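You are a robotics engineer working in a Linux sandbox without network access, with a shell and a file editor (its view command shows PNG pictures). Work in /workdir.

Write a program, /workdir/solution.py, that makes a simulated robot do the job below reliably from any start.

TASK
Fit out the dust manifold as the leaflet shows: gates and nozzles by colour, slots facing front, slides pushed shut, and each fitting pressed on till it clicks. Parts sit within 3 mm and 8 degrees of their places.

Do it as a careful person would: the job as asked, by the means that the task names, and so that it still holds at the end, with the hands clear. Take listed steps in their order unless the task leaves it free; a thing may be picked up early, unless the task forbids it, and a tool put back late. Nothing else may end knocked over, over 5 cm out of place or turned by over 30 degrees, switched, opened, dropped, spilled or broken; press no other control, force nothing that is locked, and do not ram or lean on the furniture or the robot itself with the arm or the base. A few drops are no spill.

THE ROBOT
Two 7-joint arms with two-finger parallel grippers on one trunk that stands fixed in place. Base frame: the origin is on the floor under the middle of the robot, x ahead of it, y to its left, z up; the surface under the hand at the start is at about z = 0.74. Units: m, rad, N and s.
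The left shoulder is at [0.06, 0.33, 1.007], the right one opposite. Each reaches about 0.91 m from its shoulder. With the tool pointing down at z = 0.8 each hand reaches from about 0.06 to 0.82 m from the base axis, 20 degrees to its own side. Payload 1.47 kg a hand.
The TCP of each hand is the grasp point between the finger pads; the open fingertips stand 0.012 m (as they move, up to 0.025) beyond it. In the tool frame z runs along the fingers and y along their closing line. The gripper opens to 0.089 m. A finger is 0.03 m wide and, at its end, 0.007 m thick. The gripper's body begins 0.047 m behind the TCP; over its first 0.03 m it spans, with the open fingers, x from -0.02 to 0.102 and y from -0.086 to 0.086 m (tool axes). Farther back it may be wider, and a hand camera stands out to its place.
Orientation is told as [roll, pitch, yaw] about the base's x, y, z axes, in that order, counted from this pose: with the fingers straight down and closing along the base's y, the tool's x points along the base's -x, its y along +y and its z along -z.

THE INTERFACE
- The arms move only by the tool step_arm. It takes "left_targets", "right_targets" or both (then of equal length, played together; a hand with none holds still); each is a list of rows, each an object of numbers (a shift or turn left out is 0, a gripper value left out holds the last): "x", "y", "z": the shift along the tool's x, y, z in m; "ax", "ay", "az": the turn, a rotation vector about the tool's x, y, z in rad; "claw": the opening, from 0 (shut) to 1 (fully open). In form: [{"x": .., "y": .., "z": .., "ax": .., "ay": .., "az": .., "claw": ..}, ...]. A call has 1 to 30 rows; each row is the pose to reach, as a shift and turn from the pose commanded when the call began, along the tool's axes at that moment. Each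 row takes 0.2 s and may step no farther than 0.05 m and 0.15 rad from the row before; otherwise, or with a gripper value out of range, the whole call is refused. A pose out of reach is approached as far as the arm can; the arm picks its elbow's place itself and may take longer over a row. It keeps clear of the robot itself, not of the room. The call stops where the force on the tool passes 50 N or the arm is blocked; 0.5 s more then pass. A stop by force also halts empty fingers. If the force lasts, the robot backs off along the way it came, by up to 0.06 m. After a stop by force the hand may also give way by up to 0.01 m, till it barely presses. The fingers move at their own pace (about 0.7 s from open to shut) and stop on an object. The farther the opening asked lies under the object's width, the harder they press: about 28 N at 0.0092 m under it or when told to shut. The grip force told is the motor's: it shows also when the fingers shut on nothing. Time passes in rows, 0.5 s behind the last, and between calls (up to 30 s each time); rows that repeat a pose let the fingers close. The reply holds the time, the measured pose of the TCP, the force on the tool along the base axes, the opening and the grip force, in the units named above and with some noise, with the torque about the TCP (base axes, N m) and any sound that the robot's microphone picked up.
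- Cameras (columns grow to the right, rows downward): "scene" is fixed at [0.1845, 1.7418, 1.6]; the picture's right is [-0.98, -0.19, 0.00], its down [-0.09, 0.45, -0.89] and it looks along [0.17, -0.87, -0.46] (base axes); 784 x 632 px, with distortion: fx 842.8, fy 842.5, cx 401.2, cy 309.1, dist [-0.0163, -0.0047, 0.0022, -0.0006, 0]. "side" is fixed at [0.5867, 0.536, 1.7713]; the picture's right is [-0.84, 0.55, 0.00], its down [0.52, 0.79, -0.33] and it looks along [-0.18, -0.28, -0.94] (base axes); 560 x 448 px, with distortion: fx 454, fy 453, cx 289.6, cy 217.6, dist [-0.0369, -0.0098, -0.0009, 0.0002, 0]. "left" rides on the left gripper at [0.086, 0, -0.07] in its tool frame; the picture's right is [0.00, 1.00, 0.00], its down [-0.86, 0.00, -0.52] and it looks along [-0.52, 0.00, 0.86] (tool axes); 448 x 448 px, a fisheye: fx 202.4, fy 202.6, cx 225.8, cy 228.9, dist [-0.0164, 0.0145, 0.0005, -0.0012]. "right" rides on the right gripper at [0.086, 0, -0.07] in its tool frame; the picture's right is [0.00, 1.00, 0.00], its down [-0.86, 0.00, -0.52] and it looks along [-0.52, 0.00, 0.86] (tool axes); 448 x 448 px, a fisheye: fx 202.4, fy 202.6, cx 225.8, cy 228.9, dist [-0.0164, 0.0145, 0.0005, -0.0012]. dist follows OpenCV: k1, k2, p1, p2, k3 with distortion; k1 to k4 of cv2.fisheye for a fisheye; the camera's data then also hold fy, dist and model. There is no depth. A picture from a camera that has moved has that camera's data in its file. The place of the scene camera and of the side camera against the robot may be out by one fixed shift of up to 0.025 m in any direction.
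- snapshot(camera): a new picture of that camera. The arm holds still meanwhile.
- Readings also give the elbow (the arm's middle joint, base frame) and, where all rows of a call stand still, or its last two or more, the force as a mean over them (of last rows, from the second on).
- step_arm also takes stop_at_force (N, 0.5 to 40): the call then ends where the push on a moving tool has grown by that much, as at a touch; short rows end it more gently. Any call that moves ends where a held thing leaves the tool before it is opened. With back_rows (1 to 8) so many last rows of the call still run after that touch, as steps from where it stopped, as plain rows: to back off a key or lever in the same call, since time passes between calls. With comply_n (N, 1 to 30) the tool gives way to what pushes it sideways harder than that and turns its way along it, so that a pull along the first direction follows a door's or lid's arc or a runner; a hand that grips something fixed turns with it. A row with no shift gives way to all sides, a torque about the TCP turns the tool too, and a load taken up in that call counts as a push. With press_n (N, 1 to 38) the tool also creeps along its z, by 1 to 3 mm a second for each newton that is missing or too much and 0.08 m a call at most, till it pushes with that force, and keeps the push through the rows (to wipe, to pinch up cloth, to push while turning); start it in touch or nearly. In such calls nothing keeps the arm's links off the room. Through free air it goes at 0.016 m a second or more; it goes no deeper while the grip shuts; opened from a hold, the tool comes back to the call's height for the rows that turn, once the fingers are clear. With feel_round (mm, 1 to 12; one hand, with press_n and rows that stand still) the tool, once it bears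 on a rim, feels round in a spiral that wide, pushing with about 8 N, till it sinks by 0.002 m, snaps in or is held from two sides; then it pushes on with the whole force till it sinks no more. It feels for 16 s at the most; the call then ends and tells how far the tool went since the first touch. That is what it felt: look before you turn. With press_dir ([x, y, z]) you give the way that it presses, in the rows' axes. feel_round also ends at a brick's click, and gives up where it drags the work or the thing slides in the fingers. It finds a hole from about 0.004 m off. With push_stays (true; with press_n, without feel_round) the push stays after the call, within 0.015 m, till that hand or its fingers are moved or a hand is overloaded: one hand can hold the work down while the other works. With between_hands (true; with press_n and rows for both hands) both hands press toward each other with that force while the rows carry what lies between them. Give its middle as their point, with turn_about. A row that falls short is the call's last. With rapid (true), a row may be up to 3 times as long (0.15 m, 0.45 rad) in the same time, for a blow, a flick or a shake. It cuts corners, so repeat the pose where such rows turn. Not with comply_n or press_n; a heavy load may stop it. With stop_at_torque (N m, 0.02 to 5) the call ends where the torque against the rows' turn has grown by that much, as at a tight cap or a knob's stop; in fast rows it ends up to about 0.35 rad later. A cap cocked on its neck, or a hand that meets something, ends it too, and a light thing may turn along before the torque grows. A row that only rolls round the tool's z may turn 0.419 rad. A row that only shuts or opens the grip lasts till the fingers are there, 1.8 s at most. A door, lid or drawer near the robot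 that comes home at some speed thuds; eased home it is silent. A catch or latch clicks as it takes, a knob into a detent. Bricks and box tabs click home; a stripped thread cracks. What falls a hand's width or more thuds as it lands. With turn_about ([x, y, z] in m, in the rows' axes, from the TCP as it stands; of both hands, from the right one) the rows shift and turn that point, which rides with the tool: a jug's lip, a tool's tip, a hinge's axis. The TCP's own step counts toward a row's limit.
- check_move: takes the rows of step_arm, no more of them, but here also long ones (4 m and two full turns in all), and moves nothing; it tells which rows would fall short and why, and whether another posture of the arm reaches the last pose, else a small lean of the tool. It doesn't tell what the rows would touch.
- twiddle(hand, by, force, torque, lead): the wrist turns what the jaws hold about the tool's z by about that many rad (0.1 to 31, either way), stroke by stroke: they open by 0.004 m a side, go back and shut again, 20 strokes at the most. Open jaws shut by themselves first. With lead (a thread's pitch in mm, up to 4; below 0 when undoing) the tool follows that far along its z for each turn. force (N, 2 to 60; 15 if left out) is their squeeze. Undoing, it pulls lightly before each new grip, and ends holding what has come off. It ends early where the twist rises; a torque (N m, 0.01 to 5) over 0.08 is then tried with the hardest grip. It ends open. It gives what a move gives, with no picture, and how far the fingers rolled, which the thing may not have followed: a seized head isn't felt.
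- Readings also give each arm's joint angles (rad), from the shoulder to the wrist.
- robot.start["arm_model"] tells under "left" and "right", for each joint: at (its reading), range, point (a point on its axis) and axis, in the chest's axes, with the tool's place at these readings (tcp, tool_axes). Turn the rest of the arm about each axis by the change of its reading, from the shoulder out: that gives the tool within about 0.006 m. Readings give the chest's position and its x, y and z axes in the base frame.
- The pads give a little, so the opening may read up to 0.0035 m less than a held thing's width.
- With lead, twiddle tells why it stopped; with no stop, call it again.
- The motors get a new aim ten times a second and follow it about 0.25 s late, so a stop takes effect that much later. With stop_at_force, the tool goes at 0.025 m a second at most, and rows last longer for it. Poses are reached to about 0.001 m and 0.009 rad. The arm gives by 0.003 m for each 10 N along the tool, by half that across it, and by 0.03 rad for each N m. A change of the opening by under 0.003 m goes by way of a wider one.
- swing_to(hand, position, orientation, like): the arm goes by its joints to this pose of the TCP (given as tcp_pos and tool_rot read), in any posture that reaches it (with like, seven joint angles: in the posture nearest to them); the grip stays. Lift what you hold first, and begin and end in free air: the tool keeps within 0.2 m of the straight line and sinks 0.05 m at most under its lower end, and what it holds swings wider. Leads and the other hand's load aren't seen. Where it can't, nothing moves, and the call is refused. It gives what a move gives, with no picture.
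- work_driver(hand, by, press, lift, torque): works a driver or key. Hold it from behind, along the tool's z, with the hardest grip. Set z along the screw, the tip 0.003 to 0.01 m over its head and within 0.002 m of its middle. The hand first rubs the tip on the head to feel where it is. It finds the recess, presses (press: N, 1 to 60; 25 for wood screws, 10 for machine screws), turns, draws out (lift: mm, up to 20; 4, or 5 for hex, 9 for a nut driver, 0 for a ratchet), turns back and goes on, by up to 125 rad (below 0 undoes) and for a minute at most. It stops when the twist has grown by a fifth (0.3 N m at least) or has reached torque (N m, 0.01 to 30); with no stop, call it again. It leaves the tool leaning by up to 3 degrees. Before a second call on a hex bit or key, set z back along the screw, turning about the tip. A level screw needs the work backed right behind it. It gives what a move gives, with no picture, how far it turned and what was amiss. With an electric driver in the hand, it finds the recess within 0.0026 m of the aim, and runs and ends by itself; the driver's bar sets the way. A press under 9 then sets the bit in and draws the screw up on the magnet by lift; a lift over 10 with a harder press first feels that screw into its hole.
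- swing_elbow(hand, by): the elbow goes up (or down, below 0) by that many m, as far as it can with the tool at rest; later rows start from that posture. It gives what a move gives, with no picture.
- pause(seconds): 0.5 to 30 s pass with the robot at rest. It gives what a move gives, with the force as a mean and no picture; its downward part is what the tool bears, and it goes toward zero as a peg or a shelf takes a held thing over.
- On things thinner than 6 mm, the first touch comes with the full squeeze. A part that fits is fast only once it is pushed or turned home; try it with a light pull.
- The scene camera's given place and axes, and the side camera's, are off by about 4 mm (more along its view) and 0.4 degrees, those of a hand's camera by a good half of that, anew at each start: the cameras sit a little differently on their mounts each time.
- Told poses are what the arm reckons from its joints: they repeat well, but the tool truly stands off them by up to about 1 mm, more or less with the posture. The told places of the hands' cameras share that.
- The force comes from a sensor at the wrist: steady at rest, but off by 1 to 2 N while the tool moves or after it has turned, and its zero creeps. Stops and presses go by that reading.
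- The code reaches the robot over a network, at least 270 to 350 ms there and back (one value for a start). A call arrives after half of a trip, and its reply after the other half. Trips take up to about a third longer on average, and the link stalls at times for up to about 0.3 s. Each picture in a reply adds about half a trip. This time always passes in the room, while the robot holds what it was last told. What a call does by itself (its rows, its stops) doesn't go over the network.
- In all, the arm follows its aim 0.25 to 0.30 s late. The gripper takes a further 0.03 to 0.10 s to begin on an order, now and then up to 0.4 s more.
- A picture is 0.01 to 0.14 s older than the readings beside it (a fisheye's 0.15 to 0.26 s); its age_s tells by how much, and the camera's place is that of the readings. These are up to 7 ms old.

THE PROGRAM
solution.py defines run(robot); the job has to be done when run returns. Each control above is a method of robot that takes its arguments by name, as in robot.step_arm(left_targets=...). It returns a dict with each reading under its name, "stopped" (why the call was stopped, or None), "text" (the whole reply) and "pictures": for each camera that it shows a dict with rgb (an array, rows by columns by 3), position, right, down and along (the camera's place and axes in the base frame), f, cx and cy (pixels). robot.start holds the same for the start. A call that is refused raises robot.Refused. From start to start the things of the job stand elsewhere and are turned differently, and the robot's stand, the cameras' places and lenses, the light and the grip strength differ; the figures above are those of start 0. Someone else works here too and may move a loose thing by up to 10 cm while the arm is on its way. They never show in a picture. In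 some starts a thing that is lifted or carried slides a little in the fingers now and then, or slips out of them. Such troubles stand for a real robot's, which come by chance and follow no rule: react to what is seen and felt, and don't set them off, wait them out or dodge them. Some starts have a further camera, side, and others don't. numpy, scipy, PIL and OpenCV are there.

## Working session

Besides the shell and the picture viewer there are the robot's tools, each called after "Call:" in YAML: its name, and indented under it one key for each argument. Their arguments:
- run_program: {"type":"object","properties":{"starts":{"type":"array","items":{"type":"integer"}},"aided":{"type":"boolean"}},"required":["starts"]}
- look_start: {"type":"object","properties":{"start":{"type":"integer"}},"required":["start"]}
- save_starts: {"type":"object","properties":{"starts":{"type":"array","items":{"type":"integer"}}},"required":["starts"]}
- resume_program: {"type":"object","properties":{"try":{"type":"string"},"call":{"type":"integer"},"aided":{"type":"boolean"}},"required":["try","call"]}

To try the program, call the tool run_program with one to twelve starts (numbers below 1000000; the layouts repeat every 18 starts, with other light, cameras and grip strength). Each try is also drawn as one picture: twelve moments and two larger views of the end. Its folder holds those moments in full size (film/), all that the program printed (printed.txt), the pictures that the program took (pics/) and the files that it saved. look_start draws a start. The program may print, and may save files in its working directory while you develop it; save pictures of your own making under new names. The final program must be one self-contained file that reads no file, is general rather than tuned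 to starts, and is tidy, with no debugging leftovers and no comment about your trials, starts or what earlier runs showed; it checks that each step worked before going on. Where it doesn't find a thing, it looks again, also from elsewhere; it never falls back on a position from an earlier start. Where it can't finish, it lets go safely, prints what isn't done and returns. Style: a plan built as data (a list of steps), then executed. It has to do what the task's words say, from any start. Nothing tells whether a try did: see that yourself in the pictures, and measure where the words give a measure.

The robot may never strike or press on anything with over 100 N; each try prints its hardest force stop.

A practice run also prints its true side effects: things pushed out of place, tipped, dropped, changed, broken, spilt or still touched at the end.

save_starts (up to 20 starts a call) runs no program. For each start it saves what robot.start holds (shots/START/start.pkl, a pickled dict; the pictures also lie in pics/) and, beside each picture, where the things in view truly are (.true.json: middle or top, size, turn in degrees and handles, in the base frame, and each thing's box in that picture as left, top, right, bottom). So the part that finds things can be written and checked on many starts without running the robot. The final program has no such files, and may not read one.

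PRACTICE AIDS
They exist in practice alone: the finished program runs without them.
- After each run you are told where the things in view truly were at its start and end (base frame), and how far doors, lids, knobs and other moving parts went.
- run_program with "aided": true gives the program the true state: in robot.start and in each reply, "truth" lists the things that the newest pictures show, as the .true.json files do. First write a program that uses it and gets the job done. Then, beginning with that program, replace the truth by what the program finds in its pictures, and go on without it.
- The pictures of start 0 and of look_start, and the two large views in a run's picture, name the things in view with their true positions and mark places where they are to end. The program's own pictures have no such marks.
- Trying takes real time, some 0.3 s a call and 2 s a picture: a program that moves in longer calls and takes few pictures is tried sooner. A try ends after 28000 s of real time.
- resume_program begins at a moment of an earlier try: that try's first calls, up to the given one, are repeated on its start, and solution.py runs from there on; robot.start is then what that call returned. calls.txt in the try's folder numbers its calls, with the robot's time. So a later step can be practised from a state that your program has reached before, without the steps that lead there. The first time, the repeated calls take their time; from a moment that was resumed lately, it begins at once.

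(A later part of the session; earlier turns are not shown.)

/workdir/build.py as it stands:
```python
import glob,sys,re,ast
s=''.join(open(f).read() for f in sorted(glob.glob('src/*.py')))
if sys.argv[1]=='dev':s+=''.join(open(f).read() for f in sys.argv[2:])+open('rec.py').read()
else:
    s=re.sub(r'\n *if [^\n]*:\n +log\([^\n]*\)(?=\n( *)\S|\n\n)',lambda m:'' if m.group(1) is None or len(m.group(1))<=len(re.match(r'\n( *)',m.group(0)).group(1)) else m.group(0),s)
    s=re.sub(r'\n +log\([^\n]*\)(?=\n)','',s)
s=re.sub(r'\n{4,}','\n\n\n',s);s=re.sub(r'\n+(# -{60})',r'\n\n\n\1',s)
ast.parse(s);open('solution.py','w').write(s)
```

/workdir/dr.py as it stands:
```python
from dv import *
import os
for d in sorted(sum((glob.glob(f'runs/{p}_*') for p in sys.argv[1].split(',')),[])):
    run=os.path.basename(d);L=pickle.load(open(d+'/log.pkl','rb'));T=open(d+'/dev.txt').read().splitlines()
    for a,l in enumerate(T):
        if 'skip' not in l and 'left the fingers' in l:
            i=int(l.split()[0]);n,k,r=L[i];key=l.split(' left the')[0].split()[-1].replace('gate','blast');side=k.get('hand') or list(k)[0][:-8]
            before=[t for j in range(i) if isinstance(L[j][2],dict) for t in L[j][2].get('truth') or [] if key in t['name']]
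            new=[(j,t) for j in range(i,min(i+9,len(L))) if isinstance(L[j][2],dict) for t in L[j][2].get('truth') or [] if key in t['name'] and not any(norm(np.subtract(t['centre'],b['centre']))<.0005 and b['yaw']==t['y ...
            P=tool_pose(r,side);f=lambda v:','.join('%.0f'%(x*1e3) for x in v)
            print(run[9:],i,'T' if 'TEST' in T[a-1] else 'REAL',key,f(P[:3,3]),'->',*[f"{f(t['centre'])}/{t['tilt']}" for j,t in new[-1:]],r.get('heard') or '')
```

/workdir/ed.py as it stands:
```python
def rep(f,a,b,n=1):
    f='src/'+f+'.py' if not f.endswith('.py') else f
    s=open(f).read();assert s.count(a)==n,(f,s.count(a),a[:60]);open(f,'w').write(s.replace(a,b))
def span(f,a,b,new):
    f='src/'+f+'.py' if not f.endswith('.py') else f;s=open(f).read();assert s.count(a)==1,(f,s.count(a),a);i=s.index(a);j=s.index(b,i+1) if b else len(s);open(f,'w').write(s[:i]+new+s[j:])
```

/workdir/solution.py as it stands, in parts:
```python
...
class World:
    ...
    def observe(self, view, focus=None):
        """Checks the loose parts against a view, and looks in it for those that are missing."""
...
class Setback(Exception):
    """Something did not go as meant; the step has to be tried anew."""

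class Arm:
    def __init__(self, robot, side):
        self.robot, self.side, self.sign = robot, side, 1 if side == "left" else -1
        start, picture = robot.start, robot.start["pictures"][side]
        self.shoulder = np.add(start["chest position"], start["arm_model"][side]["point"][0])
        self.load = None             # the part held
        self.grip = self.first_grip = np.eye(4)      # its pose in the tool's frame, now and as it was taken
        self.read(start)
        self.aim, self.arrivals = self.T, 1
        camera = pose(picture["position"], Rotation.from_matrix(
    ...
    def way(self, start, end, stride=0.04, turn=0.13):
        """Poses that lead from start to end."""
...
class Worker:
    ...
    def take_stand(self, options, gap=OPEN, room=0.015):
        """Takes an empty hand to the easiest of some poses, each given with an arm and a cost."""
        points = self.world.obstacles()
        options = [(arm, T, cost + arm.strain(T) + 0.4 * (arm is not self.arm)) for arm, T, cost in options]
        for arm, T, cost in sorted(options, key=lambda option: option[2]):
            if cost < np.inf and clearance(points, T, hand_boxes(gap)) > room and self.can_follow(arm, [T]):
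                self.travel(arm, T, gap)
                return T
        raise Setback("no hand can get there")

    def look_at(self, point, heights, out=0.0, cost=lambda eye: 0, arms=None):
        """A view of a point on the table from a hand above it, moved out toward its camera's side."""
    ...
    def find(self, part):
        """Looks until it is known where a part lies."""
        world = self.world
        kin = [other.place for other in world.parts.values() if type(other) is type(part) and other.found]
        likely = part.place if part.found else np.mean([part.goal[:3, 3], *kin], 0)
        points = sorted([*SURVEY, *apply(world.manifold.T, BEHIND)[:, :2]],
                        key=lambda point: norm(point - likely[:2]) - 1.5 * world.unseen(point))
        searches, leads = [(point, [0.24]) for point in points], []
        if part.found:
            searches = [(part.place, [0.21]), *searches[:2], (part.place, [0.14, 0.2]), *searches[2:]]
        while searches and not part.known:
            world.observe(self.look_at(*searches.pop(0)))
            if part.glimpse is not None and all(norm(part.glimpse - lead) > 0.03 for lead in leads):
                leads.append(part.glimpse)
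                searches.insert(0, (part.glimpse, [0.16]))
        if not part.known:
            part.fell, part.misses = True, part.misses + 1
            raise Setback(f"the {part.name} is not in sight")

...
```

Call:
run_program:
  starts: [58,59,60,61,62,63,64,65,66,67,68,69]
  aided: true

```text
start 58: the program ran to its end; ended at 1243 s after 489 calls; force stops 0; side effects: none; picture: runs/019_start58/film.png
truly, at the start (base frame, m): gate slide middle [0.562, 0.105, 0.751], turned 47.0 degrees; gate slide middle [0.659, 0.099, 0.751], turned -22.0 degrees; gate slide middle [0.555, -0.062, 0.751], turned -153.0 degrees; blast gate middle [0.629, 0.236, 0.765], turned -65.0 degrees; hose nozzle middle [0.616, -0.159, 0.769], turned -97.0 degrees; blast gate middle [0.599, 0.442, 0.765], turned -128.0 degrees; hose nozzle middle [0.644, -0.075, 0.767], turned -56.0 degrees; blast gate middle [0.53, 0.292, 0.765], turned -87.0 degrees; hose nozzle middle [0.535, -0.368, 0.765], turned 175.0 degrees; pipe end cap middle [0.753, 0.367, 0.773], turned 37.0 degrees; vacuum hose cuff middle [0.706, -0.274, 0.773], turned 47.0 degrees
truly, at the end (base frame, m): gate slide middle [0.734, 0.04, 0.848], turned -90.0 degrees; gate slide middle [0.735, -0.055, 0.848], turned -90.0 degrees; gate slide middle [0.734, 0.135, 0.848], turned -90.0 degrees; blast gate middle [0.74, 0.135, 0.839], turned -90.0 degrees; hose nozzle middle [0.74, 0.135, 0.875], turned 93.0 degrees; blast gate middle [0.74, 0.04, 0.839], turned -90.0 degrees; hose nozzle middle [0.74, 0.04, 0.873], turned -70.0 degrees; blast gate middle [0.74, -0.055, 0.839], turned -90.0 degrees; hose nozzle middle [0.74, -0.055, 0.871], turned -140.0 degrees; pipe end cap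 middle [0.74, 0.204, 0.782], turned 180.0 degrees; vacuum hose cuff middle [0.74, -0.136, 0.782], turned 0.0 degrees
83 the red gate went on without a click: it may be the wrong way round
489 The manifold is fitted out.

start 59: the program ran to its end; ended at 685 s after 290 calls; force stops 0; side effects: none; picture: runs/019_start59/film.png
truly, at the start (base frame, m): gate slide middle [0.384, 0.268, 0.751], turned -62.0 degrees; gate slide middle [0.43, 0.173, 0.751], turned -74.0 degrees; gate slide middle [0.513, 0.012, 0.751], turned -153.0 degrees; blast gate middle [0.491, 0.337, 0.765], turned -120.0 degrees; hose nozzle middle [0.382, -0.143, 0.769], turned -112.0 degrees; blast gate middle [0.362, 0.523, 0.765], turned -29.0 degrees; hose nozzle middle [0.379, -0.022, 0.767], turned 26.0 degrees; blast gate middle [0.405, 0.373, 0.765], turned -87.0 degrees; hose nozzle middle [0.518, -0.155, 0.765], turned 173.0 degrees; pipe end cap middle [0.543, 0.487, 0.773], turned 10.0 degrees; vacuum hose cuff middle [0.509, -0.252, 0.773], turned 9.0 degrees; pipe rest middle [0.509, -0.252, 0.746], turned -96.0 degrees
truly, at the end (base frame, m): gate slide middle [0.584, 0.045, 0.848], turned -90.0 degrees; gate slide middle [0.584, 0.14, 0.848], turned -90.0 degrees; gate slide middle [0.584, 0.235, 0.848], turned -90.0 degrees; blast gate middle [0.59, 0.235, 0.839], turned -90.0 degrees; hose nozzle middle [0.59, 0.235, 0.875], turned -74.0 degrees; blast gate middle [0.59, 0.14, 0.839], turned -90.0 degrees; hose nozzle middle [0.59, 0.14, 0.873], turned 55.0 degrees; blast gate middle [0.59, 0.045, 0.839], turned -90.0 degrees; hose nozzle middle [0.59, 0.045, 0.871], turned 143.0 degrees; pipe end cap middle [0.59, 0.304, 0.782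], turned 0.0 degrees; vacuum hose cuff middle [0.59, -0.036, 0.782], turned 1.0 degrees; pipe rest middle [0.543, 0.487, 0.746], turned -99.0 degrees
290 The manifold is fitted out.

start 60: the program ran to its end; ended at 748 s after 298 calls; force stops 0; side effects: none; picture: runs/019_start60/film.png
truly, at the start (base frame, m): gate slide middle [0.469, 0.148, 0.751], turned -77.0 degrees; gate slide middle [0.562, 0.085, 0.751], turned 48.0 degrees; gate slide middle [0.456, 0.006, 0.751], turned 151.0 degrees; blast gate middle [0.63, 0.179, 0.765], turned -99.0 degrees; hose nozzle middle [0.602, -0.166, 0.769], turned -118.0 degrees; blast gate middle [0.636, 0.385, 0.765], turned -116.0 degrees; hose nozzle middle [0.518, -0.146, 0.767], turned 72.0 degrees; blast gate middle [0.45, 0.245, 0.765], turned -120.0 degrees; hose nozzle middle [0.64, -0.362, 0.765], turned 97.0 degrees; pipe end cap middle [0.744, 0.417, 0.773], turned -3.0 degrees; vacuum hose cuff middle [0.731, -0.324, 0.773], turned 11.0 degrees; pipe rest middle [0.731, -0.324, 0.746], turned -93.0 degrees
truly, at the end (base frame, m): gate slide middle [0.685, -0.055, 0.848], turned -90.0 degrees; gate slide middle [0.684, 0.04, 0.848], turned -90.0 degrees; gate slide middle [0.684, 0.135, 0.848], turned -89.0 degrees; blast gate middle [0.69, 0.135, 0.839], turned -89.0 degrees; hose nozzle middle [0.69, 0.135, 0.875], turned -74.0 degrees; blast gate middle [0.69, 0.04, 0.839], turned -90.0 degrees; hose nozzle middle [0.69, 0.04, 0.873], turned 57.0 degrees; blast gate middle [0.69, -0.055, 0.839], turned -90.0 degrees; hose nozzle middle [0.69, -0.055, 0.871], turned 157.0 degrees; pipe end cap middle [0.69, 0.204, 0.782], turned 0.0 degrees; vacuum hose cuff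 middle [0.69, -0.136, 0.782], turned 0.0 degrees
298 The manifold is fitted out.

start 61: the program ran to its end; ended at 1163 s after 542 calls; force stops 0; side effects: none; picture: runs/019_start61/film.png
truly, at the start (base frame, m): gate slide middle [0.442, 0.291, 0.751], turned -116.0 degrees; gate slide middle [0.334, 0.149, 0.751], turned -33.0 degrees; gate slide middle [0.49, -0.021, 0.751], turned -88.0 degrees; blast gate middle [0.439, 0.379, 0.765], turned 80.0 degrees; hose nozzle middle [0.348, -0.097, 0.769], turned -57.0 degrees; blast gate middle [0.502, 0.571, 0.765], turned -116.0 degrees; hose nozzle middle [0.415, 0.003, 0.767], turned -7.0 degrees; blast gate middle [0.313, 0.384, 0.765], turned -61.0 degrees; hose nozzle middle [0.434, -0.271, 0.765], turned -119.0 degrees; pipe end cap middle [0.558, 0.464, 0.773], turned 41.0 degrees; vacuum hose cuff middle [0.59, -0.089, 0.773], turned 25.0 degrees; pipe rest middle [0.59, -0.089, 0.746], turned -79.0 degrees
truly, at the end (base frame, m): gate slide middle [0.534, 0.14, 0.848], turned -90.0 degrees; gate slide middle [0.535, 0.046, 0.848], turned -90.0 degrees; gate slide middle [0.534, 0.235, 0.848], turned -90.0 degrees; blast gate middle [0.54, 0.235, 0.839], turned -90.0 degrees; hose nozzle middle [0.54, 0.235, 0.875], turned 24.0 degrees; blast gate middle [0.54, 0.14, 0.839], turned -90.0 degrees; hose nozzle middle [0.54, 0.14, 0.873], turned 41.0 degrees; blast gate middle [0.54, 0.045, 0.839], turned -90.0 degrees; hose nozzle middle [0.54, 0.045, 0.871], turned -46.0 degrees; pipe end cap middle [0.54, 0.304, 0.782], turned 180.0 degrees; vacuum hose cuff middle [0.54, -0.036, 0.782], turned 179.0 degrees; pipe rest middle [0.558, 0.464, 0.746], turned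 -69.0 degrees
248 the red gate's slide has slid too far in the fingers
542 The manifold is fitted out.

start 62: the program ran to its end; ended at 401 s after 185 calls; force stops 0; side effects: dm gate blue is still touched; picture: runs/019_start62/film.png
truly, at the start (base frame, m): gate slide middle [0.52, 0.359, 0.751], turned 127.0 degrees; gate slide middle [0.546, 0.234, 0.751], turned -115.0 degrees; gate slide middle [0.563, 0.018, 0.751], turned 94.0 degrees; blast gate middle [0.495, 0.44, 0.765], turned -88.0 degrees; hose nozzle middle [0.435, -0.008, 0.769], turned -83.0 degrees; blast gate middle [0.545, 0.648, 0.765], turned 38.0 degrees; hose nozzle middle [0.462, 0.078, 0.767], turned 134.0 degrees; blast gate middle [0.533, 0.529, 0.765], turned -40.0 degrees; hose nozzle middle [0.429, -0.153, 0.765], turned 43.0 degrees; pipe end cap middle [0.653, 0.574, 0.773], turned 5.0 degrees; vacuum hose cuff middle [0.703, -0.058, 0.773], turned 18.0 degrees; pipe rest middle [0.703, -0.058, 0.746], turned -86.0 degrees; leaflet middle [0.835, 0.235, 0.873], turned -98.0 degrees
truly, at the end (base frame, m): gate slide middle [0.52, 0.359, 0.751], turned 127.0 degrees; gate slide middle [0.546, 0.234, 0.751], turned -115.0 degrees; gate slide middle [0.563, 0.018, 0.751], turned 94.0 degrees; blast gate middle [0.64, 0.335, 0.839], turned -91.0 degrees; hose nozzle middle [0.435, -0.008, 0.769], turned -83.0 degrees; blast gate middle [0.64, 0.24, 0.839], turned -90.0 degrees; hose nozzle middle [0.462, 0.078, 0.767], turned 134.0 degrees; blast gate middle [0.16, 0.081, 0.077], turned -77.0 degrees; hose nozzle middle [0.429, -0.153, 0.765], turned 43.0 degrees; pipe end cap middle [0.653, 0.574, 0.773], turned 5.0 degrees; vacuum hose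 cuff middle [0.703, -0.058, 0.773], turned 18.0 degrees
134 the blue gate is not in sight
183 the blue gate is not in sight
185 press on the blue gate, slot to the front; shut the red gate with a slide; shut the yellow gate with a slide; shut the blue gate with a slide; press on the red nozzle; press on the yellow nozzle; press on the blue nozzle; press on the end cap; press on the hose cuff; look the work over; take the hands clear

start 63: the program ran to its end; ended at 418 s after 188 calls; force stops 0; side effects: dm gate blue on the floor; picture: runs/019_start63/film.png
truly, at the start (base frame, m): gate slide middle [0.571, 0.325, 0.751], turned -149.0 degrees; gate slide middle [0.537, 0.195, 0.751], turned -108.0 degrees; gate slide middle [0.559, 0.081, 0.751], turned -77.0 degrees; blast gate middle [0.611, 0.418, 0.765], turned -97.0 degrees; hose nozzle middle [0.52, -0.111, 0.769], turned -119.0 degrees; blast gate middle [0.645, 0.64, 0.765], turned -70.0 degrees; hose nozzle middle [0.478, 0.047, 0.767], turned 109.0 degrees; blast gate middle [0.447, 0.492, 0.765], turned -82.0 degrees; hose nozzle middle [0.595, -0.242, 0.765], turned -114.0 degrees; pipe end cap middle [0.704, 0.517, 0.773], turned 57.0 degrees; vacuum hose cuff middle [0.625, -0.121, 0.773], turned 0.0 degrees; pipe rest middle [0.625, -0.121, 0.746], turned -105.0 degrees
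truly, at the end (base frame, m): gate slide middle [0.571, 0.325, 0.751], turned -149.0 degrees; gate slide middle [0.537, 0.195, 0.751], turned -108.0 degrees; gate slide middle [0.553, 0.073, 0.751], turned -83.0 degrees; blast gate middle [0.69, 0.285, 0.839], turned -90.0 degrees; hose nozzle middle [0.52, -0.111, 0.769], turned -119.0 degrees; blast gate middle [0.69, 0.19, 0.839], turned -90.0 degrees; hose nozzle middle [0.478, 0.047, 0.767], turned 109.0 degrees; blast gate middle [0.437, 0.485, 0.025], turned 41.0 degrees; hose nozzle middle [0.595, -0.242, 0.765], turned -114.0 degrees; pipe end cap middle [0.704, 0.517, 0.773], turned 57.0 degrees; vacuum hose cuff middle [0.625, -0.121, 0.773], turned 0.0 degrees
136 the blue gate is not in sight
186 the blue gate is not in sight
188 press on the blue gate, slot to the front; shut the red gate with a slide; shut the yellow gate with a slide; shut the blue gate with a slide; press on the red nozzle; press on the yellow nozzle; press on the blue nozzle; press on the end cap; press on the hose cuff; look the work over; take the hands clear

start 64: the program ran to its end; ended at 1019 s after 429 calls; force stops 0; side effects: none; picture: runs/019_start64/film.png
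truly, at the start (base frame, m): gate slide middle [0.467, 0.222, 0.751], turned 9.0 degrees; gate slide middle [0.597, 0.087, 0.751], turned 55.0 degrees; gate slide middle [0.47, 0.135, 0.751], turned 57.0 degrees; blast gate middle [0.596, 0.255, 0.765], turned -87.0 degrees; hose nozzle middle [0.524, -0.091, 0.769], turned -168.0 degrees; blast gate middle [0.656, 0.52, 0.765], turned -86.0 degrees; hose nozzle middle [0.609, -0.096, 0.767], turned 98.0 degrees; blast gate middle [0.455, 0.396, 0.765], turned -82.0 degrees; hose nozzle middle [0.516, -0.276, 0.765], turned -175.0 degrees; pipe end cap middle [0.627, 0.376, 0.773], turned 39.0 degrees; vacuum hose cuff middle [0.636, -0.229, 0.773], turned 28.0 degrees; pipe rest middle [0.636, -0.229, 0.746], turned -77.0 degrees; pipe rest middle [0.627, 0.376, 0.746], turned -70.0 degrees
truly, at the end (base frame, m): gate slide middle [0.684, 0.09, 0.848], turned -90.0 degrees; gate slide middle [0.684, 0.185, 0.848], turned -90.0 degrees; gate slide middle [0.685, -0.005, 0.848], turned -90.0 degrees; blast gate middle [0.69, 0.185, 0.839], turned -90.0 degrees; hose nozzle middle [0.69, 0.185, 0.876], turned -139.0 degrees; blast gate middle [0.69, 0.09, 0.839], turned -90.0 degrees; hose nozzle middle [0.69, 0.09, 0.873], turned 134.0 degrees; blast gate middle [0.69, -0.005, 0.839], turned -90.0 degrees; hose nozzle middle [0.69, -0.005, 0.871], turned -180.0 degrees; pipe end cap middle [0.69, 0.254, 0.782], turned 0.0 degrees; vacuum hose cuff middle [0.69, -0.086, 0.782], turned 1.0 degrees
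429 The manifold is fitted out.

start 65: the program ran to its end; ended at 837 s after 340 calls; force stops 0; side effects: none; picture: runs/019_start65/film.png
truly, at the start (base frame, m): gate slide middle [0.356, 0.323, 0.751], turned 142.0 degrees; gate slide middle [0.483, 0.121, 0.751], turned -43.0 degrees; gate slide middle [0.361, 0.11, 0.751], turned -6.0 degrees; blast gate middle [0.488, 0.367, 0.765], turned -90.0 degrees; hose nozzle middle [0.382, -0.001, 0.769], turned -124.0 degrees; blast gate middle [0.493, 0.564, 0.765], turned -87.0 degrees; hose nozzle middle [0.475, -0.073, 0.767], turned -121.0 degrees; blast gate middle [0.39, 0.419, 0.765], turned -93.0 degrees; hose nozzle middle [0.444, -0.222, 0.765], turned -76.0 degrees; pipe end cap middle [0.507, 0.457, 0.773], turned 55.0 degrees; vacuum hose cuff middle [0.673, -0.055, 0.773], turned 15.0 degrees; leaflet middle [0.747, 0.307, 0.873], turned -84.0 degrees; pipe rest middle [0.507, 0.457, 0.746], turned -55.0 degrees; pipe rest middle [0.673, -0.055, 0.746], turned -89.0 degrees
truly, at the end (base frame, m): gate slide middle [0.584, 0.285, 0.848], turned -90.0 degrees; gate slide middle [0.584, 0.19, 0.848], turned -90.0 degrees; gate slide middle [0.584, 0.095, 0.848], turned -90.0 degrees; blast gate middle [0.59, 0.285, 0.839], turned -90.0 degrees; hose nozzle middle [0.59, 0.285, 0.875], turned -80.0 degrees; blast gate middle [0.59, 0.19, 0.839], turned -90.0 degrees; hose nozzle middle [0.59, 0.19, 0.873], turned -179.0 degrees; blast gate middle [0.59, 0.095, 0.839], turned -90.0 degrees; hose nozzle middle [0.59, 0.095, 0.871], turned -103.0 degrees; pipe end cap middle [0.59, 0.354, 0.782], turned 0.0 degrees; vacuum hose cuff middle [0.59, 0.014, 0.782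], turned 1.0 degrees; pipe rest middle [0.507, 0.457, 0.746], turned -55.0 degrees
340 The manifold is fitted out.

start 66: the program ran to its end; ended at 739 s after 307 calls; force stops 0; side effects: none; picture: runs/019_start66/film.png
truly, at the start (base frame, m): gate slide middle [0.611, 0.189, 0.751], turned -95.0 degrees; gate slide middle [0.635, 0.02, 0.751], turned -84.0 degrees; gate slide middle [0.537, 0.102, 0.751], turned -100.0 degrees; blast gate middle [0.634, 0.29, 0.765], turned -93.0 degrees; hose nozzle middle [0.586, -0.09, 0.769], turned -179.0 degrees; blast gate middle [0.547, 0.498, 0.765], turned -9.0 degrees; hose nozzle middle [0.674, -0.11, 0.767], turned -120.0 degrees; blast gate middle [0.556, 0.419, 0.765], turned -90.0 degrees; hose nozzle middle [0.699, -0.348, 0.765], turned -146.0 degrees; pipe end cap middle [0.689, 0.455, 0.773], turned 20.0 degrees; vacuum hose cuff middle [0.692, -0.22, 0.773], turned -11.0 degrees; pipe rest middle [0.692, -0.22, 0.746], turned -116.0 degrees
truly, at the end (base frame, m): gate slide middle [0.734, -0.005, 0.848], turned -90.0 degrees; gate slide middle [0.734, 0.09, 0.848], turned -90.0 degrees; gate slide middle [0.734, 0.185, 0.848], turned -90.0 degrees; blast gate middle [0.74, 0.185, 0.839], turned -90.0 degrees; hose nozzle middle [0.741, 0.185, 0.876], turned -149.0 degrees; blast gate middle [0.74, 0.09, 0.839], turned -90.0 degrees; hose nozzle middle [0.741, 0.09, 0.874], turned -110.0 degrees; blast gate middle [0.74, -0.005, 0.839], turned -90.0 degrees; hose nozzle middle [0.741, -0.004, 0.872], turned 156.0 degrees; pipe end cap middle [0.74, 0.254, 0.782], turned -180.0 degrees; vacuum hose cuff middle [0.74, -0.086, 0.782], turned 0.0 degrees
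307 The manifold is fitted out.

start 67: the program ran to its end; ended at 1085 s after 446 calls; force stops 0; side effects: none; picture: runs/019_start67/film.png
truly, at the start (base frame, m): gate slide middle [0.377, 0.289, 0.751], turned -140.0 degrees; gate slide middle [0.358, 0.194, 0.751], turned -64.0 degrees; gate slide middle [0.47, 0.188, 0.751], turned -81.0 degrees; blast gate middle [0.512, 0.295, 0.765], turned -76.0 degrees; hose nozzle middle [0.394, -0.073, 0.769], turned -8.0 degrees; blast gate middle [0.46, 0.568, 0.765], turned 179.0 degrees; hose nozzle middle [0.525, 0.016, 0.767], turned -61.0 degrees; blast gate middle [0.447, 0.382, 0.765], turned -86.0 degrees; hose nozzle middle [0.434, -0.204, 0.765], turned -36.0 degrees; pipe end cap middle [0.567, 0.43, 0.773], turned 36.0 degrees; vacuum hose cuff middle [0.526, -0.145, 0.773], turned -10.0 degrees; pipe rest middle [0.526, -0.145, 0.746], turned -115.0 degrees; pipe rest middle [0.567, 0.43, 0.746], turned -74.0 degrees
truly, at the end (base frame, m): gate slide middle [0.584, 0.19, 0.848], turned -90.0 degrees; gate slide middle [0.584, 0.096, 0.848], turned -90.0 degrees; gate slide middle [0.584, 0.285, 0.848], turned -90.0 degrees; blast gate middle [0.59, 0.285, 0.839], turned -90.0 degrees; hose nozzle middle [0.59, 0.285, 0.875], turned 37.0 degrees; blast gate middle [0.59, 0.19, 0.839], turned -90.0 degrees; hose nozzle middle [0.59, 0.19, 0.873], turned -61.0 degrees; blast gate middle [0.59, 0.095, 0.839], turned -90.0 degrees; hose nozzle middle [0.59, 0.095, 0.871], turned 22.0 degrees; pipe end cap middle [0.59, 0.354, 0.782], turned 180.0 degrees; vacuum hose cuff middle [0.59, 0.014, 0.782], turned 179.0 degrees; pipe rest middle [0.567, 0.43, 0.746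], turned -74.0 degrees
446 The manifold is fitted out.

start 68: the program ran to its end; ended at 1244 s after 558 calls; force stops 0; side effects: dm nozzle yellow on the floor; picture: runs/019_start68/film.png
truly, at the start (base frame, m): gate slide middle [0.5, 0.245, 0.751], turned -97.0 degrees; gate slide middle [0.521, 0.146, 0.751], turned -116.0 degrees; gate slide middle [0.578, 0.059, 0.751], turned 85.0 degrees; blast gate middle [0.596, 0.233, 0.765], turned -66.0 degrees; hose nozzle middle [0.489, -0.15, 0.769], turned -105.0 degrees; blast gate middle [0.587, 0.553, 0.765], turned -149.0 degrees; hose nozzle middle [0.46, -0.036, 0.767], turned -67.0 degrees; blast gate middle [0.6, 0.387, 0.765], turned -66.0 degrees; hose nozzle middle [0.613, -0.134, 0.765], turned -13.0 degrees; pipe end cap middle [0.694, 0.459, 0.773], turned 37.0 degrees; vacuum hose cuff middle [0.738, -0.162, 0.773], turned 0.0 degrees; pipe rest middle [0.738, -0.162, 0.746], turned -104.0 degrees
truly, at the end (base frame, m): gate slide middle [0.684, 0.14, 0.848], turned -90.0 degrees; gate slide middle [0.684, 0.045, 0.848], turned -90.0 degrees; gate slide middle [0.684, 0.235, 0.848], turned -90.0 degrees; blast gate middle [0.69, 0.235, 0.839], turned -90.0 degrees; hose nozzle middle [0.69, 0.235, 0.875], turned -12.0 degrees; blast gate middle [0.69, 0.14, 0.839], turned -90.0 degrees; hose nozzle middle [0.168, 0.334, 0.022], turned 162.0 degrees; blast gate middle [0.69, 0.045, 0.839], turned -90.0 degrees; hose nozzle middle [0.69, 0.045, 0.871], turned -26.0 degrees; pipe end cap middle [0.69, 0.304, 0.782], turned 0.0 degrees; vacuum hose cuff middle [0.69, -0.036, 0.782], turned 0.0 degrees
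352 the yellow nozzle is not in sight
401 the yellow nozzle is not in sight
558 The manifold is fitted out.

start 69: the program ran to its end; ended at 911 s after 374 calls; force stops 0; side effects: none; picture: runs/019_start69/film.png
truly, at the start (base frame, m): gate slide middle [0.528, 0.308, 0.751], turned -107.0 degrees; gate slide middle [0.432, 0.367, 0.751], turned 123.0 degrees; gate slide middle [0.473, 0.186, 0.751], turned -53.0 degrees; blast gate middle [0.526, 0.425, 0.765], turned -115.0 degrees; hose nozzle middle [0.445, 0.036, 0.769], turned -89.0 degrees; blast gate middle [0.565, 0.67, 0.765], turned -89.0 degrees; hose nozzle middle [0.555, 0.086, 0.767], turned 155.0 degrees; blast gate middle [0.438, 0.528, 0.765], turned -52.0 degrees; hose nozzle middle [0.556, -0.125, 0.765], turned -144.0 degrees; pipe end cap middle [0.736, 0.539, 0.773], turned 53.0 degrees; vacuum hose cuff middle [0.673, -0.02, 0.773], turned -9.0 degrees; pipe rest middle [0.736, 0.539, 0.746], turned -56.0 degrees; pipe rest middle [0.673, -0.02, 0.746], turned -113.0 degrees
truly, at the end (base frame, m): gate slide middle [0.634, 0.335, 0.848], turned -90.0 degrees; gate slide middle [0.634, 0.145, 0.848], turned -90.0 degrees; gate slide middle [0.634, 0.24, 0.848], turned -90.0 degrees; blast gate middle [0.64, 0.335, 0.839], turned -90.0 degrees; hose nozzle middle [0.64, 0.335, 0.875], turned -4.0 degrees; blast gate middle [0.64, 0.24, 0.839], turned -90.0 degrees; hose nozzle middle [0.64, 0.24, 0.873], turned -72.0 degrees; blast gate middle [0.64, 0.145, 0.839], turned -90.0 degrees; hose nozzle middle [0.64, 0.145, 0.871], turned -152.0 degrees; pipe end cap middle [0.64, 0.404, 0.782], turned 0.0 degrees; vacuum hose cuff middle [0.64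, 0.064, 0.782], turned -180.0 degrees
374 The manifold is fitted out.
```

```bash
cd /workdir; python dr.py 019; grep TESTDROP runs/019*/dev.txt | sed 's/runs.019_start//;s/.dev.txt//' | tr '\n' '|'; echo; sed -n '/^4[0-9] /,/^100 /p' runs/019_start58/dev.txt | cut -c1-150 | head -40
```

```text
58 49 T blast 720,135,885 -> 658,209,765/180 thud
58 194 T slide 640,134,898 -> 584,132,753/4 thud
58 241 T slide 645,40,885 -> 658,100,751/0 
58 363 T nozzle 657,79,933 -> 576,32,761/104 thud
61 49 T blast 523,236,880 -> 469,236,765/0 thud
61 296 REAL slide 410,280,797 -> 430,269,751/0 
61 337 T slide 398,56,878 -> 413,65,751/0 
61 396 T nozzle 523,235,941 -> 457,246,769/0 thud
61 432 T nozzle 540,140,935 -> 407,89,762/101 
62 87 T blast 570,145,880 -> 160,81,77/48 thud
63 88 T blast 689,98,881 -> 437,485,25/180 
64 48 T blast 691,185,887 -> 469,47,769/90 
64 165 REAL slide 587,136,835 -> 562,108,751/0 
64 205 REAL slide 472,196,797 -> 467,224,751/0 
64 286 T nozzle 615,39,935 -> 616,-4,767/0 thud
64 320 T nozzle 602,-41,926 -> 570,-119,765/0 
64 335 REAL nozzle 572,-121,827 -> 568,-119,765/0 
64 351 REAL nozzle 605,-37,930 -> 589,-51,765/0 
65 202 T nozzle 520,190,936 -> 512,-16,762/101 thud
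65 263 T nozzle 586,96,935 -> 505,85,763/99 thud
66 210 T nozzle 718,90,938 -> 663,90,767/0 thud
67 77 T blast 590,191,880 -> 515,207,769/62 
67 134 T blast 574,94,881 -> 518,95,765/0 thud
67 173 T slide 489,286,883 -> 402,329,769/90 
67 231 REAL slide 464,192,900 -> 481,203,751/0 
67 273 T slide 490,96,900 -> 426,119,742/160 thud
67 378 T nozzle 591,94,936 -> 488,92,765/0 
68 178 T slide 587,45,884 -> 581,22,742/160 thud
68 213 REAL slide 541,210,842 -> 568,244,751/0 
68 254 T nozzle 619,236,941 -> 611,195,769/0 thud
68 288 T nozzle 607,125,934 -> 597,97,767/0 thud
68 304 REAL nozzle 614,132,936 -> 168,334,22/101 
68 414 T nozzle 615,12,929 -> 623,-1,765/0 thud
69 46 T blast 570,335,880 -> 557,365,765/0 
69 87 T blast 570,240,881 -> 571,250,765/0 thud
69 225 T nozzle 553,299,916 -> 549,282,769/0 
69 259 T nozzle 569,240,936 -> 527,311,762/101 thud
69 299 T nozzle 640,146,905 -> 423,79,765/0 
58:49 TESTDROP 0 7|58:194 TESTDROP 0 6|58:241 TESTDROP 1 6|58:363 TESTDROP 14 23|61:49 TESTDROP 0 7|61:337 TESTDROP 9 17|61:396 TESTDROP 0 7|61:432 TESTDROP 1 7|62:87 TESTDROP 22 27|63:88 TESTDROP 1 7|64:48 TESTDROP 1 7|64:286 TESTDROP 10 19|64:320 TESTDROP 16 24|65:202 TESTDROP 18 24|65:263 TESTDROP 1 7|66:210 TESTDROP 0 7|67:77 TESTDROP 1 7|67:134 TESTDROP 0 7|67:173 TESTDROP 1 6|67:273 TESTDROP 0 6|67:378 TESTDROP 1 7|68:178 TESTDROP 1 6|68:254 TESTDROP 25 30|68:288 TESTDROP 15 22|68:414 TESTDROP 12 20|69:46 TESTDROP 7 13|69:87 TESTDROP 26 30|69:225 TESTDROP 18 27|69:259 TESTDROP 13 19|69:299 TESTDROP 1 7|
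41  see red gate 0.91 [-0.24 0.16 0] 0.25 0
44  at grasp red gate 0.75 [0.06 -0.2 0] -0.06 None
48  manifold off [0.21 -0.56 -0.11]
48  held 0.76 [-0.41 -0.03 0.16] [0.04 -0.83 -0.08] 0.78 [-0.29 -0.07 -0.19] [0 -1.7 0]
49 TESTDROP 0 7
49 PRINT press on the red gate, slot to the front: the red gate left the fingers
55 found red gate 0.80 [657.5 209.9 765.0] [0 0 1] 0
58  see red gate 0.88 [0.03 -0.78 0] -0.23 0
58  votes [0 0 -1.0 -1.0]
62  see red gate 0.86 [-0.01 0.09 0] 0.12 0
62  votes [0.73 -1.0 -1.0 -1.0]
65  plan left 5.28 184 [0.05 0.17 -0.1] [-0 -0.17 3.4] [-2.1 0 12.1] 56.00
68  see red gate 0.84 [-0.06 -0.06 0] -0.06 0
71  at grasp red gate 0.84 [-0.05 0.06 0] 0.02 None
76  manifold off [0.19 -0.58 0.07]
76  held 0.87 [-0.18 -0.09 0.18] [-0.08 -0.19 -0.11] 0.88 [-0.29 -0.11 0.28] [0 -0.37 0]
78  left [-0.04 -0.08 -0.02] 
79  press 13 -0.18 
80  press 19 -0.18 
81  press 25 -0.48 
83 PRINT press on the red gate, slot to the front: the red gate went on without a click: it may be the wrong way round
84  plan left 20.47 2 [0 0 1.2] [-0.59 0 4.6] [-1.8 0.1 -12.2] 56.00
94 found red gate 0.74 [628.2 274.1 769.3] [-0.91 0 0.41] 0
97  see red gate 0.72 [-0.44 0.31 0] 3.36 0
97 lost red gate 0.92
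97 found red gate 0.70 [627.8 274.4 769.3] [-0 0.91 0.41] 0
97  votes [0 0 -1.6 -1.0]
100  see red gate 0.70 [0.61 0.24 0] -2.16 0
```

```bash
cd /workdir && python - <<'E'
from ed import *
rep('f_arm','''class Arm:
''','''class OutOfReach(Setback):
    """No hand can get to a place; nothing has gone wrong on the way."""


class Arm:
''')
rep('g_job','raise Setback("no hand can get there")','raise OutOfReach("no hand can get there")')
rep('g_job','''            world.observe(self.look_at(*searches.pop(0)))
''','''            with contextlib.suppress(OutOfReach):
                world.observe(self.look_at(*searches.pop(0)))
''')
E
python build.py final && awk 'length>120{print FILENAME": "FNR": "length}' solution.py; grep -n "log(\|pickle\|open(" solution.py; python -c "import solution"; cp solution.py v/final_020.py; md5sum solution.py
```

```text
263:TINTS[:VAGUE] = np.log(np.array([
321:        seen = np.log(cv2.GaussianBlur(self.rgb, (0, 0), 0.7) + 2) @ FEATURES
645:            value = np.log(cv2.remap(view.rgb.sum(2), pixels.astype(np.float32), None, cv2.INTER_LINEAR) + 6)
3077ab243d5b388b4832533a947d6add  solution.py
```

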